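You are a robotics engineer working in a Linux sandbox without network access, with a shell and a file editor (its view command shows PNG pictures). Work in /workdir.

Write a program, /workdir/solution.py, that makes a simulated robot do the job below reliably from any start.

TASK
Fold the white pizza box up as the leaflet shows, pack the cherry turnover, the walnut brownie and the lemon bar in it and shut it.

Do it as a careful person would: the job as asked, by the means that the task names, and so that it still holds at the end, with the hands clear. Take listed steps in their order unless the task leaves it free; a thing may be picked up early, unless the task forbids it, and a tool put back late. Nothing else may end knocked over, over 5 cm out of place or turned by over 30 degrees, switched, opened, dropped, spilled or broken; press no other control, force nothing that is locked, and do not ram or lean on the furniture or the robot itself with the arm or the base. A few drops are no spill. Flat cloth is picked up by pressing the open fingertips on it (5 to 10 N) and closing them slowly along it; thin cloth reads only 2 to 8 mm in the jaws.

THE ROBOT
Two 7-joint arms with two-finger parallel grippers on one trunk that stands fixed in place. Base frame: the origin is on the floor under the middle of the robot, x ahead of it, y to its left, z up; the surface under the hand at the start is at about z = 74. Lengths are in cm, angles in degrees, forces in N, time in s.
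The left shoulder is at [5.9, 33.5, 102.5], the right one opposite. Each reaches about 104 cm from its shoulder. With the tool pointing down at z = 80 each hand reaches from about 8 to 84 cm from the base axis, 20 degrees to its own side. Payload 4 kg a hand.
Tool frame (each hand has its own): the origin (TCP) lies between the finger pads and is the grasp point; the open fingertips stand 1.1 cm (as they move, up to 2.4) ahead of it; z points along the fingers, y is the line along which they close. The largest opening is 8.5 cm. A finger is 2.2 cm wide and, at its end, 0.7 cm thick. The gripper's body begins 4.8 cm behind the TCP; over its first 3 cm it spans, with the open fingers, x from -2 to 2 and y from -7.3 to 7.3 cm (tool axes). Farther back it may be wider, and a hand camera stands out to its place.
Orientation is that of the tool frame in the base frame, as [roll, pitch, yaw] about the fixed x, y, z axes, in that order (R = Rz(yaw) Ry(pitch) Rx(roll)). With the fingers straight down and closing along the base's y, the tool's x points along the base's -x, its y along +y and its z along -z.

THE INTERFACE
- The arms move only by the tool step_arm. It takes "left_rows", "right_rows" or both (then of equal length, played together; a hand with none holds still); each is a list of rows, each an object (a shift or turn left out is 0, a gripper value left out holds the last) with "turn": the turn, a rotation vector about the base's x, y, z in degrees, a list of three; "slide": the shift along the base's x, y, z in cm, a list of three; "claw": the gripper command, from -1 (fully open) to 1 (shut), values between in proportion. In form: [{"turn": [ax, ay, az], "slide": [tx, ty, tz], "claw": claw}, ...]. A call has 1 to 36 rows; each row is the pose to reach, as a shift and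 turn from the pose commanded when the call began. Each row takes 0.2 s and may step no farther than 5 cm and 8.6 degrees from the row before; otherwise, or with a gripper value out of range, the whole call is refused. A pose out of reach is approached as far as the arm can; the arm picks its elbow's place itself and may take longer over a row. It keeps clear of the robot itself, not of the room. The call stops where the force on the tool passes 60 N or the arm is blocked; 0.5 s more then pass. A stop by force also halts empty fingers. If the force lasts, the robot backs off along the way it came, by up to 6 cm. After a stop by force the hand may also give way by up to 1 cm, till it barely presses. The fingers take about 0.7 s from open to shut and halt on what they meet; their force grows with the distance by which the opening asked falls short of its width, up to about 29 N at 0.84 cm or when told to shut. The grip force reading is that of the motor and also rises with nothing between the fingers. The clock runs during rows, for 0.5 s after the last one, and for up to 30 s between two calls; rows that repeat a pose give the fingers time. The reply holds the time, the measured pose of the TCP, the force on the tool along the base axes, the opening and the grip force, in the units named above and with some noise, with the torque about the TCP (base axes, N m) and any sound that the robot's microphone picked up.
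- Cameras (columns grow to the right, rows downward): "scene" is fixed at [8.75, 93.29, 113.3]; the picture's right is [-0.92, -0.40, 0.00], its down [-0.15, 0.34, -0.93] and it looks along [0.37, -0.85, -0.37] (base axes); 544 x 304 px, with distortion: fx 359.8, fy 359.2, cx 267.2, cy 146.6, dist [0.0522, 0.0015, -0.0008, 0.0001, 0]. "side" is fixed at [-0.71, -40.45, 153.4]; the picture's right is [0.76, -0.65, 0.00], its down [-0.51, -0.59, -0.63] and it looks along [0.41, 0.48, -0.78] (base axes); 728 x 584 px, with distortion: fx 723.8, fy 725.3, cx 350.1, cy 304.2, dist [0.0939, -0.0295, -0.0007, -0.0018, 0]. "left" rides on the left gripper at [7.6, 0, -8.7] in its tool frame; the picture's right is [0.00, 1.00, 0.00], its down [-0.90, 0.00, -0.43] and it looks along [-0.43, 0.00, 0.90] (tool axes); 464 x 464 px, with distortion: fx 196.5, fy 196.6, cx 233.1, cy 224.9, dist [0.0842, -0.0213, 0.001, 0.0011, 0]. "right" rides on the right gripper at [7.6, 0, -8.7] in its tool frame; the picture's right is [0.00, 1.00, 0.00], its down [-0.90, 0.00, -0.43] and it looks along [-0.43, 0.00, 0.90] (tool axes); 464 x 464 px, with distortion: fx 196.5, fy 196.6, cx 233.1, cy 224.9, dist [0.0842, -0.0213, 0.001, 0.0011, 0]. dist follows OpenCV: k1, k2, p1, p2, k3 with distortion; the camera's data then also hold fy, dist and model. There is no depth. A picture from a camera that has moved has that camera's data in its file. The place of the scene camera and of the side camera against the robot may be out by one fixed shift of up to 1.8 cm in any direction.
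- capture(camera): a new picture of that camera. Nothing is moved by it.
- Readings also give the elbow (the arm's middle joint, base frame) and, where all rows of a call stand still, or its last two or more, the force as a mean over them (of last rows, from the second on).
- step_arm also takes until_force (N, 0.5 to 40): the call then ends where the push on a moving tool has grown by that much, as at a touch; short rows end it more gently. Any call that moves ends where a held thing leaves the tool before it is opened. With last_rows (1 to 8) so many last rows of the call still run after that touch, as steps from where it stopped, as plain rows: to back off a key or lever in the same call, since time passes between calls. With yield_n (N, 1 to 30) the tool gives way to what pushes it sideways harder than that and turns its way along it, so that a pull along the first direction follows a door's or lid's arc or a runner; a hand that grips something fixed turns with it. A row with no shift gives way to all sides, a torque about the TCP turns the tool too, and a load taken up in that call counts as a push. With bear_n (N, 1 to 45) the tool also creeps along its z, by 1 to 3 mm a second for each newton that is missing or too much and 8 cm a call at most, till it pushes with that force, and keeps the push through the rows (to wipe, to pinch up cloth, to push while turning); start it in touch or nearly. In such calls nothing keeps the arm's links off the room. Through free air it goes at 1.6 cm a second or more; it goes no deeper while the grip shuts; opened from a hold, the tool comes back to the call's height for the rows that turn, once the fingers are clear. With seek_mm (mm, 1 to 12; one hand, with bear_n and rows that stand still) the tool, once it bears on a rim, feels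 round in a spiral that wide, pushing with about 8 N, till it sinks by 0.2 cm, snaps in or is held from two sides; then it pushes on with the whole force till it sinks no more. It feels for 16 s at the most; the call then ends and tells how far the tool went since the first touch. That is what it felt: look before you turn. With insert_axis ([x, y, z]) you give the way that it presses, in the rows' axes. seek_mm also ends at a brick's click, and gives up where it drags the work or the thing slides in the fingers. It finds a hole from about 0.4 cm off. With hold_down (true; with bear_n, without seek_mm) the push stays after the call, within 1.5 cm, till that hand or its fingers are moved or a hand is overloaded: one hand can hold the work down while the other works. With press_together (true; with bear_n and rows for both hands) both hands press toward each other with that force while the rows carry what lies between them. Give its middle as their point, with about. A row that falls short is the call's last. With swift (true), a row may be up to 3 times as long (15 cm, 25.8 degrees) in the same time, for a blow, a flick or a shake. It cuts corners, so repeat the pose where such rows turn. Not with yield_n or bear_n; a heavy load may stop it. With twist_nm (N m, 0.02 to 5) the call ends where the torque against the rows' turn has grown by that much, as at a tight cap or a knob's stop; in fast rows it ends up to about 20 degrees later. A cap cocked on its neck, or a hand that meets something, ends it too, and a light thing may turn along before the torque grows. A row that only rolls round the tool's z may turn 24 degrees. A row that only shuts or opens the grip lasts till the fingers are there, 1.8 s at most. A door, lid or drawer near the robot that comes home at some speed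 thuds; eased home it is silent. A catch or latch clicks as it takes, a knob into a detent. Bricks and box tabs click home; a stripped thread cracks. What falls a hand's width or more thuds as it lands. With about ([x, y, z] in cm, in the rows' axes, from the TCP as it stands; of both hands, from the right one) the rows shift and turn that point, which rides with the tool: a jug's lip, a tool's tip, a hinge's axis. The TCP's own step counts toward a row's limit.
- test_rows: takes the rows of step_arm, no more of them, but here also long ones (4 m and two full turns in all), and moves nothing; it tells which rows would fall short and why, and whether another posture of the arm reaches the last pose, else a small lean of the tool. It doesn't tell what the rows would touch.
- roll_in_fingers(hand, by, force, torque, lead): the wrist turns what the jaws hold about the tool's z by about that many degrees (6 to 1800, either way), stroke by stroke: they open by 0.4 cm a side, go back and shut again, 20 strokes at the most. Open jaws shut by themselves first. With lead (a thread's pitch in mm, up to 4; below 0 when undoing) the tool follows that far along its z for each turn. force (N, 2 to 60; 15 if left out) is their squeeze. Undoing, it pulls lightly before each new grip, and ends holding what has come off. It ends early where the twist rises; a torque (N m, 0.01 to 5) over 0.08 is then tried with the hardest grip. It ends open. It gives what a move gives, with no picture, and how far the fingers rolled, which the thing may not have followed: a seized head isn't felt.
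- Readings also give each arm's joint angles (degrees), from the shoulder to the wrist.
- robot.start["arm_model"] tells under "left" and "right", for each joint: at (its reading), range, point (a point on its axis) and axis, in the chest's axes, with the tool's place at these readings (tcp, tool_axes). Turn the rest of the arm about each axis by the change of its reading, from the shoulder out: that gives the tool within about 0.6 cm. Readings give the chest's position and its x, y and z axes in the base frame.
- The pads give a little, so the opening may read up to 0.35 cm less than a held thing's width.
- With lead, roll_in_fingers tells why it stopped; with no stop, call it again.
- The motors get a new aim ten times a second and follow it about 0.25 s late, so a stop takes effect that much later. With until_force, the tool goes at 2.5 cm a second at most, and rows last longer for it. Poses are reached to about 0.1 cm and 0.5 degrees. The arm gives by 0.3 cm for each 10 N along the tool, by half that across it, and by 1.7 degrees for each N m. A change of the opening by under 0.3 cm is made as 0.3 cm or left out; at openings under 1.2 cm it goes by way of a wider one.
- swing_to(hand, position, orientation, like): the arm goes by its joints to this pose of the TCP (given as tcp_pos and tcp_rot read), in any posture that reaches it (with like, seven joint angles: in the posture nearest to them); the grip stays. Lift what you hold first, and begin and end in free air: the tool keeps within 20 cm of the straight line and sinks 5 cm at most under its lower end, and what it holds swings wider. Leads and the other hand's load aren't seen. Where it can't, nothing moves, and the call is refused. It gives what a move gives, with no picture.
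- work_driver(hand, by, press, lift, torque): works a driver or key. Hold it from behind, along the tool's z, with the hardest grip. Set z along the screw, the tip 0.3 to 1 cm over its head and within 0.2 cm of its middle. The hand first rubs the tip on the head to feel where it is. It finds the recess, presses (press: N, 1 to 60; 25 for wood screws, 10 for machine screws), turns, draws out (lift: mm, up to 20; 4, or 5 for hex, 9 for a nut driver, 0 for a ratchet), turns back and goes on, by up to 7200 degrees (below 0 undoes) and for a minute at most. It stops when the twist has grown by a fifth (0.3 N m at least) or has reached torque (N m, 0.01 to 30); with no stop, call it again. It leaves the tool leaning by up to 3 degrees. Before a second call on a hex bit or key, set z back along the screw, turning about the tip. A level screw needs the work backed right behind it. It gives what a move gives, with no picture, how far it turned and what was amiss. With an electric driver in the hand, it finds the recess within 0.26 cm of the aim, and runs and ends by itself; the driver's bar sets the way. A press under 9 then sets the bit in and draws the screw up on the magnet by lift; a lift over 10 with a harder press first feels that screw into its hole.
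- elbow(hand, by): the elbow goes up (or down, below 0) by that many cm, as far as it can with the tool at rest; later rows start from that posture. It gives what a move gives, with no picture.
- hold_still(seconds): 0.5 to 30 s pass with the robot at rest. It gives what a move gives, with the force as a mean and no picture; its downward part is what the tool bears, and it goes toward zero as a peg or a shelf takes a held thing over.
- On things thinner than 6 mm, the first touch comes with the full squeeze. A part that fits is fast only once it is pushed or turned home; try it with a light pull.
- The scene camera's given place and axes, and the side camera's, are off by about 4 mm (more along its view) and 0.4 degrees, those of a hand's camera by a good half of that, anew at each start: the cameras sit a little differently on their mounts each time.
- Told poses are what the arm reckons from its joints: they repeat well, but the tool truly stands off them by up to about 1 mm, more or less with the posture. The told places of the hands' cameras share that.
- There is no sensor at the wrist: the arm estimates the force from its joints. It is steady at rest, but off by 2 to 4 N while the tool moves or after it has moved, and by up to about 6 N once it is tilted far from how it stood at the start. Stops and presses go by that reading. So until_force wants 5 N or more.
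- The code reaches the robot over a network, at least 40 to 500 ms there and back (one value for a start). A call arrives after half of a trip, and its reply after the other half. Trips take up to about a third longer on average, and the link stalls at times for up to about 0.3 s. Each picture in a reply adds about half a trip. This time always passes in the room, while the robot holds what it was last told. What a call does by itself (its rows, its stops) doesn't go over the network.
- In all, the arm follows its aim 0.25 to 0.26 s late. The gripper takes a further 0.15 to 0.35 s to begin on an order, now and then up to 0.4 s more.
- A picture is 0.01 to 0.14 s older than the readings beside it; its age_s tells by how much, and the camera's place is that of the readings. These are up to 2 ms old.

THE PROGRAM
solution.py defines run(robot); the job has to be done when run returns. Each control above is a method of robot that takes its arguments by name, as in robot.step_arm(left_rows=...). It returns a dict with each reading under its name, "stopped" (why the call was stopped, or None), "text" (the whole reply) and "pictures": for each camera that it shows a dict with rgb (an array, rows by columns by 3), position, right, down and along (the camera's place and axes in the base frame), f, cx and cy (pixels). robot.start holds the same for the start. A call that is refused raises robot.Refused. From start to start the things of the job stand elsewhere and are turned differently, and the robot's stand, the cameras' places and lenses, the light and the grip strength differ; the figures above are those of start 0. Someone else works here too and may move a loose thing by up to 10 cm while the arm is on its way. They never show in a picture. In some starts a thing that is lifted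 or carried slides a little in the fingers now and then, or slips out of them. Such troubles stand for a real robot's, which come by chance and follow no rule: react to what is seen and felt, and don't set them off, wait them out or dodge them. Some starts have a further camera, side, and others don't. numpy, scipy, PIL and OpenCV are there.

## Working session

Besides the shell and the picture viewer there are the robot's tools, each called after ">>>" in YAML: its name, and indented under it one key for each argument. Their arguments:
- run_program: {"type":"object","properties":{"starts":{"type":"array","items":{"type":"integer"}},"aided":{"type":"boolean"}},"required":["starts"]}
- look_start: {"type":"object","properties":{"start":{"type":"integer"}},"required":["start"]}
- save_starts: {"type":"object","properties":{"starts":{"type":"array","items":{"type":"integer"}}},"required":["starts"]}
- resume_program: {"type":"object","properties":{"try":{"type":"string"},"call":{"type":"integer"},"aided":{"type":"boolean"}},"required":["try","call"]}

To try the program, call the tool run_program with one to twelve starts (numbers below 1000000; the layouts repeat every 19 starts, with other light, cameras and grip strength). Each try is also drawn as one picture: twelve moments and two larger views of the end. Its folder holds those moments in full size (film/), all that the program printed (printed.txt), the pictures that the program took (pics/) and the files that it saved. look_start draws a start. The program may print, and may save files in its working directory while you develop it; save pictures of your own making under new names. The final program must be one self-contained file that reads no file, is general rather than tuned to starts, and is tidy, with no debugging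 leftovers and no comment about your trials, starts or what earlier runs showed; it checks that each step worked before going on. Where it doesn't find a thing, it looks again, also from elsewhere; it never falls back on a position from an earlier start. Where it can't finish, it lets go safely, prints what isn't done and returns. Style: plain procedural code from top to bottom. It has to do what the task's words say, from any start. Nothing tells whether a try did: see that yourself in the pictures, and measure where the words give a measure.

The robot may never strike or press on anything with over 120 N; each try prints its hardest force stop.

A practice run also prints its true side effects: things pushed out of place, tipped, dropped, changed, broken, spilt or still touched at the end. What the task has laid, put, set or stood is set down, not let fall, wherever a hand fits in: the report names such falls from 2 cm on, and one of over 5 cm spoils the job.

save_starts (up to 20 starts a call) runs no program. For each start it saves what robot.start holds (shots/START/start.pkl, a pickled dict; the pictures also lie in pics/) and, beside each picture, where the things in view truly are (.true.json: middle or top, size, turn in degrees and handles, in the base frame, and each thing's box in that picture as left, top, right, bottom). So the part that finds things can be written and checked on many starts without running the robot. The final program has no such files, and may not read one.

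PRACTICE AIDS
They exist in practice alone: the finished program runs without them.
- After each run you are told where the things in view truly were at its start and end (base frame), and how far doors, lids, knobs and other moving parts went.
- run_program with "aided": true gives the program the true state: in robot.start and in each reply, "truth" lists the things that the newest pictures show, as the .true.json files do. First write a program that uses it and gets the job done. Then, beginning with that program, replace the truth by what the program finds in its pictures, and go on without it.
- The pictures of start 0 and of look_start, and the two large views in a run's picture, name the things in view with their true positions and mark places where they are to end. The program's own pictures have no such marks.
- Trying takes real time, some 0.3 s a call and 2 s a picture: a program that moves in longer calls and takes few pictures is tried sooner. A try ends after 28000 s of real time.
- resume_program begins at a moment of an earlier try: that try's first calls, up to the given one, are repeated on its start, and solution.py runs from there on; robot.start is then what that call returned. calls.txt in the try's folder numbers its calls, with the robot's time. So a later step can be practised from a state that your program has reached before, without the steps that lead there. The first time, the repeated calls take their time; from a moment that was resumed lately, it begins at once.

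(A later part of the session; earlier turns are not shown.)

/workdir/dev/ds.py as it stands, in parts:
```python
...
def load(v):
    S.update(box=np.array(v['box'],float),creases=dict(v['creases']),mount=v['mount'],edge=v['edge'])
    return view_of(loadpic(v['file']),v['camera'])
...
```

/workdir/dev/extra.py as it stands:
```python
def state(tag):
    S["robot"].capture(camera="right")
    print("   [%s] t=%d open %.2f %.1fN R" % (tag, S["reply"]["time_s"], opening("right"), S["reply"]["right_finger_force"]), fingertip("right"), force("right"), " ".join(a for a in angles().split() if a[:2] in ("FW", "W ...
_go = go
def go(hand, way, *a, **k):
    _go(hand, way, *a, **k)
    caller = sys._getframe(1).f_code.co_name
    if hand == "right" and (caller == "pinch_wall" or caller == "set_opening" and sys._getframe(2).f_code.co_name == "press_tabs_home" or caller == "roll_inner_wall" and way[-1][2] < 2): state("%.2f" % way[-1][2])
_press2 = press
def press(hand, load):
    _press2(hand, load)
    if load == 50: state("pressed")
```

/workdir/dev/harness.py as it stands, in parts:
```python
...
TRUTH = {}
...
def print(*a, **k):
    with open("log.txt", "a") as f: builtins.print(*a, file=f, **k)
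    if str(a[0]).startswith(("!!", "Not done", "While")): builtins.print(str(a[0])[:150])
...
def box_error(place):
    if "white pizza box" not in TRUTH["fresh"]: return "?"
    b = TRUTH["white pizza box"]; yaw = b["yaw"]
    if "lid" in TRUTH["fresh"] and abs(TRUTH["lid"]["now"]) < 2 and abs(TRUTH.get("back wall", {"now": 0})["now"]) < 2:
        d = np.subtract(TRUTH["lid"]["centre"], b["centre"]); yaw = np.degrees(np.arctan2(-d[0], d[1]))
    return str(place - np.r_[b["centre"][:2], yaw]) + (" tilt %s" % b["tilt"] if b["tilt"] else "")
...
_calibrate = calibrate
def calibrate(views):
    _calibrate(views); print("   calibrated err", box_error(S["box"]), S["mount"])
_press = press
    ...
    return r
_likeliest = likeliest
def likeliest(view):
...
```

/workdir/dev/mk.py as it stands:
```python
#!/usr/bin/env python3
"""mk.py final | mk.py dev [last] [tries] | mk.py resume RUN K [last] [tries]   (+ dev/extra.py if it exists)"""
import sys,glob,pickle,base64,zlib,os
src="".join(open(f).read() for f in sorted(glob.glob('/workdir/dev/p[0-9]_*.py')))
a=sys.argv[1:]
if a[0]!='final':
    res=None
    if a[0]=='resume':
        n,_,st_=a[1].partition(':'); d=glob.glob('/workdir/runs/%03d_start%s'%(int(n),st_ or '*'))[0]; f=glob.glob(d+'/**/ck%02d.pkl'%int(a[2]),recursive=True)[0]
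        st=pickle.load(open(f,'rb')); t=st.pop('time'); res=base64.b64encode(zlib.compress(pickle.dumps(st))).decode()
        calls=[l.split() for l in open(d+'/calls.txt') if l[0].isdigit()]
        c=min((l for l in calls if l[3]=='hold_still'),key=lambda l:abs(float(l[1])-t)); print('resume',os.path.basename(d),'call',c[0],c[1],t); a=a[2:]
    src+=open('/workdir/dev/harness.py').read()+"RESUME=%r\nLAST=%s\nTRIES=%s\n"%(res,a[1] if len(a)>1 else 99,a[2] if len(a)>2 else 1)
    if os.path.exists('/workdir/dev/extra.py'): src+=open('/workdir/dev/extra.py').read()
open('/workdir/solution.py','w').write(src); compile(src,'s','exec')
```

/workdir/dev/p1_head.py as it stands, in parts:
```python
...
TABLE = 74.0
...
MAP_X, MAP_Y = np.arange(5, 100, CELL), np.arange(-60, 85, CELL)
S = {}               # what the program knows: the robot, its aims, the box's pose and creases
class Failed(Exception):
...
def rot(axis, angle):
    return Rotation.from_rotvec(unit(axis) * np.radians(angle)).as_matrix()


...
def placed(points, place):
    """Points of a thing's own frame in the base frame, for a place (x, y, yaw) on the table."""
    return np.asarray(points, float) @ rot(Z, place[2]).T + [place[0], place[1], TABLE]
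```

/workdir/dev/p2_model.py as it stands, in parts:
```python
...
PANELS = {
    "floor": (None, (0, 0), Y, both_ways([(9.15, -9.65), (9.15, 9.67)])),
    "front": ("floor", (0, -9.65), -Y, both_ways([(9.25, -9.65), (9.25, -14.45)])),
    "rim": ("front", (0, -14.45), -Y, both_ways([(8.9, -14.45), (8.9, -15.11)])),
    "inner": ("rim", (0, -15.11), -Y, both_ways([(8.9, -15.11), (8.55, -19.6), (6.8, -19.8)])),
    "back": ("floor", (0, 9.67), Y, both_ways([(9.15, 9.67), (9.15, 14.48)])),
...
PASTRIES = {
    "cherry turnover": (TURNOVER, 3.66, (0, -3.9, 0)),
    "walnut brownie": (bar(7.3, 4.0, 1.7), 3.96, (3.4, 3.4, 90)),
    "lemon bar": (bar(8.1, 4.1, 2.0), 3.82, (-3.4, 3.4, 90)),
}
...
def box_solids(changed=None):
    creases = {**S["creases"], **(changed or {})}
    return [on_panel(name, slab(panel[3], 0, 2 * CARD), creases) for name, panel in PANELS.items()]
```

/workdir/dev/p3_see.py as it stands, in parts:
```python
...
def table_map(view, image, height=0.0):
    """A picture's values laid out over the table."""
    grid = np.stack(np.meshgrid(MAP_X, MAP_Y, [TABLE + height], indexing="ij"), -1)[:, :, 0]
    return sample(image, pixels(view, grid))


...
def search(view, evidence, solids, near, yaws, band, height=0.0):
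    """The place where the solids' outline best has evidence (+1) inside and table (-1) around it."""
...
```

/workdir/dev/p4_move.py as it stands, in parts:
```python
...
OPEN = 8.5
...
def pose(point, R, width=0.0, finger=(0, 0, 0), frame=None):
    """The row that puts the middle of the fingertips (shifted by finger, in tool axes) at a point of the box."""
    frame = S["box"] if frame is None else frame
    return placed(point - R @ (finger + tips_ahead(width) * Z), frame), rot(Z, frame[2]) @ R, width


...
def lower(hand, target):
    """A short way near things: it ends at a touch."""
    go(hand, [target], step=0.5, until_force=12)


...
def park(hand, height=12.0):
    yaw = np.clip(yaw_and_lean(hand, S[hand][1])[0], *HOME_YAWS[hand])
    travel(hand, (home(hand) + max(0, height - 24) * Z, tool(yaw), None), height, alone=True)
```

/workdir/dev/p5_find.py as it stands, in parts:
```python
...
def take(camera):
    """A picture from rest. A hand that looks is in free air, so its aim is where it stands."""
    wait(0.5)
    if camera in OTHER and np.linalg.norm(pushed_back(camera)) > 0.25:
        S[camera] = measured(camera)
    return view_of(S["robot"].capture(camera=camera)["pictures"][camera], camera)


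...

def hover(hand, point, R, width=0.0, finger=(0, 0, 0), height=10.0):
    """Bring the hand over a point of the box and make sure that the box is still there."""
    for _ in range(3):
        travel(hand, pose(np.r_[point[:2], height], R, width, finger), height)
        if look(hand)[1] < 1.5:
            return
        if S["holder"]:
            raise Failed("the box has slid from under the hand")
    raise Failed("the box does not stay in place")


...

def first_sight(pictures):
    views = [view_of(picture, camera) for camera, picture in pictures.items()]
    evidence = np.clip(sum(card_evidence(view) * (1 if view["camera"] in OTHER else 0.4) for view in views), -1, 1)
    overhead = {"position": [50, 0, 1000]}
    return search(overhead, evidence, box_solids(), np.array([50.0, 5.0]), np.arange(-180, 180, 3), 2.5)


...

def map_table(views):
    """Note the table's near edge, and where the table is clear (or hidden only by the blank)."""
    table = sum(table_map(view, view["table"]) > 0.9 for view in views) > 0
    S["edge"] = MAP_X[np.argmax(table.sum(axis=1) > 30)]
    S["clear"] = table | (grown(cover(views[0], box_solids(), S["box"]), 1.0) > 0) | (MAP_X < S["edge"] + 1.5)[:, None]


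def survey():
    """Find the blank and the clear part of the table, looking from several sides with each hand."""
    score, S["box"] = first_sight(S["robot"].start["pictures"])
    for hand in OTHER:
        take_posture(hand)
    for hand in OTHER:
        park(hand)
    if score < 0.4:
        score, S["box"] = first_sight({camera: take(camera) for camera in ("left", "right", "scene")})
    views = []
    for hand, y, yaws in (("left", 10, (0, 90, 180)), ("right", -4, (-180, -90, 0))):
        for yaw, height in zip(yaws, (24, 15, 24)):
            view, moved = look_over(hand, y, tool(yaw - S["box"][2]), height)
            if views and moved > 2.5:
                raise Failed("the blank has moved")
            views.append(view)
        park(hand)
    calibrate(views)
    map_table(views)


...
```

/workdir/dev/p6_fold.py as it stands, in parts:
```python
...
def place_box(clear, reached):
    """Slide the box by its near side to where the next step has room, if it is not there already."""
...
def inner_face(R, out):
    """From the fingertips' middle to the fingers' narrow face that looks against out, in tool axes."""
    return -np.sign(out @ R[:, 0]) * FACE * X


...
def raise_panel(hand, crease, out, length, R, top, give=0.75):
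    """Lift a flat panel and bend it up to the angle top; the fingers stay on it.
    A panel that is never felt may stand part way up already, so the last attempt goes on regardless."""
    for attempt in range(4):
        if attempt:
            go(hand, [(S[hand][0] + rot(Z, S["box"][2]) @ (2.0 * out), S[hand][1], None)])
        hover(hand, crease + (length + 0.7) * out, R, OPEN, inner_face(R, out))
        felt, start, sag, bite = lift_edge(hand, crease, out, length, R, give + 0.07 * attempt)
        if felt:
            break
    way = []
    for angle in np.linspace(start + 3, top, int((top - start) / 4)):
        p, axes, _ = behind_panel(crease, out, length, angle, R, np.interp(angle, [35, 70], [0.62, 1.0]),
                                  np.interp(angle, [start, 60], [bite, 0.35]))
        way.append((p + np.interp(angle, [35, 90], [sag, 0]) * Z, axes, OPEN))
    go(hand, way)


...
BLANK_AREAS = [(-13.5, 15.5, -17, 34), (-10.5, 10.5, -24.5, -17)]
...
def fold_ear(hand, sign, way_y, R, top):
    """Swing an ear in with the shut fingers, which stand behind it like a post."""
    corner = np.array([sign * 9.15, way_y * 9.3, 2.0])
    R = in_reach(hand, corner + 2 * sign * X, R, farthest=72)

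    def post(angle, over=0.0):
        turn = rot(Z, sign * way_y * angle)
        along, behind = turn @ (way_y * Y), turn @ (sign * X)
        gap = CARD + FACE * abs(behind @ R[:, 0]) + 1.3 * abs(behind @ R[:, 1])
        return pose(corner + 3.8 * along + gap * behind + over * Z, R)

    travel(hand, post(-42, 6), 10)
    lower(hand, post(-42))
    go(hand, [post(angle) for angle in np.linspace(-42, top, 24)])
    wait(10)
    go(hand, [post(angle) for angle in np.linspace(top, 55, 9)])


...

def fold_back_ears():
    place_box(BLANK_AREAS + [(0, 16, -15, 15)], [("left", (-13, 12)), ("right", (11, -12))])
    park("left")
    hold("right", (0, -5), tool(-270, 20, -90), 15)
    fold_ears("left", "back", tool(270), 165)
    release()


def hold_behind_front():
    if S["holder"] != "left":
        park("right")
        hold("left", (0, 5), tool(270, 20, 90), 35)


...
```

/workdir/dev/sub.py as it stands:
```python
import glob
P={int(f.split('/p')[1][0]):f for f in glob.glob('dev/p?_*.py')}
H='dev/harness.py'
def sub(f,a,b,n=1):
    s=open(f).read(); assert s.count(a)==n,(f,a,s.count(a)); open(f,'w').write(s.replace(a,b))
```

View /workdir/dev/a.png

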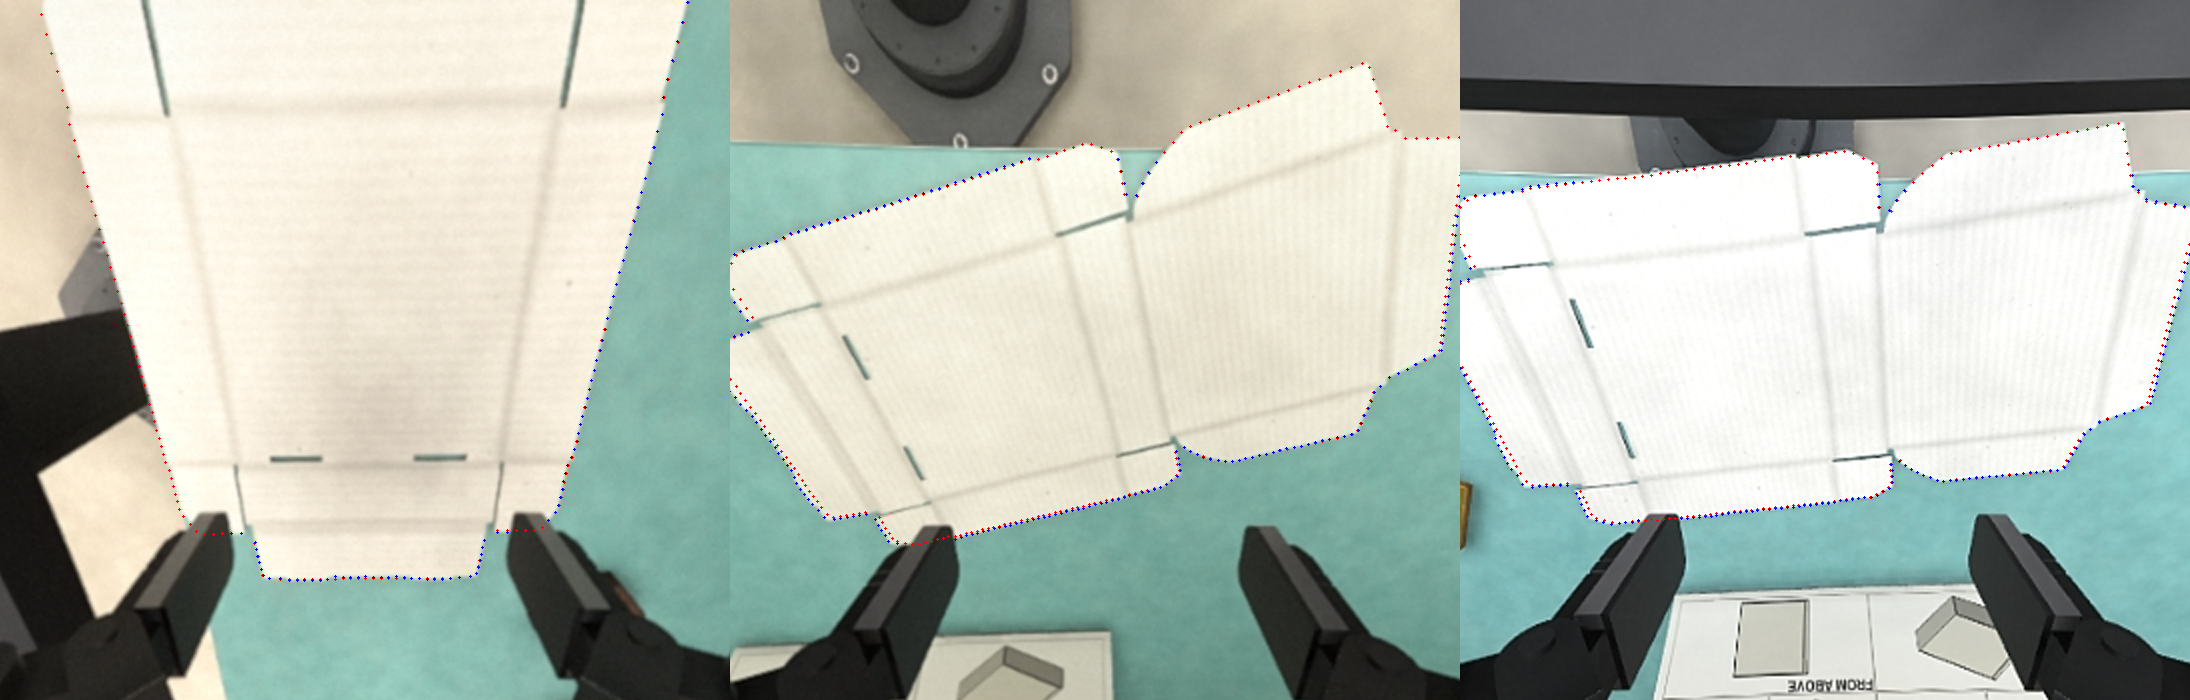

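```bash
cd /workdir; python3 - <<'EOF'
exec(open('dev/sub.py').read())
s=open(P[5]).read()
a=s.index('def map_table'); b=s.index('def survey'); mt=s[a:b]; s=s[:a]+s[b:]
s=s.replace('def first_sight',mt+'def first_sight'); open(P[5],'w').write(s)
sub(P[5],'''def first_sight(pictures):
''','''def first_sight(pictures):
    """Roughly find the blank and the table. Returns how well the blank's outline fits."""
''')
sub(P[5],'''    return search(overhead, evidence, box_solids(), np.array([50.0, 5.0]), np.arange(-180, 180, 3), 2.5)
''','''    score, S["box"] = search(overhead, evidence, box_solids(), np.array([50.0, 5.0]), np.arange(-180, 180, 3), 2.5)
    map_table(views)
    return score
''')
sub(P[5],'''    score, S["box"] = first_sight(S["robot"]''','''    score = first_sight(S["robot"]''')
sub(P[5],'''        score, S["box"] = first_sight({''','''        first_sight({''')
sub(P[5],'''def hover(hand''','''def check_room(hand, edge, out):
    """See that nothing has come to lie before this edge of the blank, where the fingers are to go down."""
    view = take(hand)
    cells = np.stack(np.meshgrid(MAP_X, MAP_Y, [TABLE], indexing="ij"), -1)[:, :, 0]
    cells = (cells - placed(edge, S["box"])) @ rot(Z, S["box"][2])
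    off, aside = cells @ out, np.abs(cells @ np.cross(Z, out))
    things = (table_map(view, ~view["table"] & ~view["gripper"]) > 0.9) & (MAP_X > S["edge"] + 1.5)[:, None]
    things &= (off > 1) & (off < 10) & (aside < 10)
    S["clear"] &= ~things
    if np.sum(things & (off < 3.8) & (aside < 6)) > 1:
        raise Failed("something lies in the way of the fingers")


def hover(hand''')
sub(P[6],'''        hover(hand, crease + (length + 0.7) * out, R, OPEN, inner_face(R, out))
''','''        hover(hand, edge + 0.7 * out, R, OPEN, inner_face(R, out))
        lower(hand, pose(edge + 0.7 * out + 3.2 * Z, R, OPEN, inner_face(R, out)))
        check_room(hand, edge, out)
''')
sub(P[6],'''    for attempt in range(4):
        if attempt:
            go(hand, [(S[hand][0] + rot''','''    edge = crease + length * out
    for attempt in range(4):
        if attempt:
            go(hand, [(S[hand][0] + rot''')
sub(P[6],'way_y * 9.3, 2.0])','way_y * 9.3, 2.4])')
sub(P[6],'''def fold_back_ears():
    place_box(BLANK_AREAS + [(0, 16, -15, 15)], [("left", (-13, 12)), ("right", (11, -12))])
''','''def place_for_walls():
    place_box(BLANK_AREAS + [(0, 16, -15, 15)], [("left", (-13, 12)), ("right", (11, -12))])


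def fold_back_ears():
    place_for_walls()
''')
sub(P[6],'''    if S["holder"] != "left":
        park("right")''','''    if S["holder"] != "left":
        place_for_walls()
        park("right")''')
sub(H,'''_likeliest = likeliest''','''_check_room = check_room
def check_room(*a):
    before = S["clear"].copy()
    try: _check_room(*a)
    finally:
        if (before != S["clear"]).any(): print("   room: things", np.sum(before != S["clear"]), [(n[:1], TRUTH[n]["centre"]) for n in PASTRIES if n in TRUTH["fresh"]])
_likeliest = likeliest''')
sub(H,'''    _calibrate(views); print("   calibrated err", box_error(S["box"]), S["mount"])''','''    _calibrate(views); print("   calibrated err", box_error(S["box"]), "edge", S["edge"], S["mount"])''')
EOF
cat > dev/t9.py <<'EOF'
exec(open('/workdir/dev/ds.py').read())
import multiprocessing as mp
def job(s):
    st=pickle.load(open('shots/%d/start.pkl'%s,'rb')); S.update(mount={},creases=dict.fromkeys(PANELS,0),edge=0)
    sc=first_sight(st['pictures']); return s,round(sc,2),S['box'],S['edge']
with mp.Pool(os.cpu_count()) as P:
    for r in P.map(job,range(19)): print(*r)
EOF
OMP_NUM_THREADS=1 python3 dev/t9.py; grep -h -m1 "edge" runs/040_start{0,1?,3,5,6,8,9}/log.txt | awk '{print $NF}' | xargs; ls -d runs/040_start{0,1?,3,5,6,8,9} | xargs
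```

```text
0 0.73 [41.5 12.  21. ] 20.5
1 0.59 [34.5  7.   6. ] 20.5
2 0.81 [58.5 26.  24. ] 29.5
3 0.82 [41.5 14.   6. ] 25.0
4 0.79 [50.  9.  9.] 26.0
5 0.85 [ 49.5  18.  -15. ] 30.0
6 0.86 [ 47.  17. -15.] 24.5
7 0.82 [58.  19.5 15. ] 36.0
8 0.89 [46. 20.  3.] 26.0
9 0.62 [53. 17. 15.] 36.0
10 0.83 [49.  23.5 18. ] 25.0
11 0.82 [42. 21. 12.] 21.5
12 0.85 [39.5 22.  -3. ] 20.5
13 0.85 [59.5 16.  -3. ] 29.5
14 0.82 [52. 12. 12.] 31.5
15 0.67 [41.5 18.5  3. ] 26.5
16 0.64 [45.  13.5  0. ] 31.0
17 0.8 [45.  24.5 15. ] 26.0
18 0.86 [ 53.   14.5 -24. ] 31.5
21.0 21.0 21.0 31.5 31.0 31.5 26.5 31.0 26.5 26.5 36.5
runs/040_start0 runs/040_start11 runs/040_start12 runs/040_start13 runs/040_start14 runs/040_start18 runs/040_start3 runs/040_start5 runs/040_start6 runs/040_start8 runs/040_start9
```

```bash
cd /workdir; rm dev/extra.py; python3 dev/mk.py dev 99 3; OMP_NUM_THREADS=1 python3 dev/mock.py
```

```text
   look r t=963 [46.07  7.96 -0.02] err ? moved 0.0 150/1.00 
   look r t=1020 [46.06  7.94  0.01] err ? moved 0.0 179/1.00 
   peek t=1040 None None  []
mock ended: t=1041 calls=422 real=12
```

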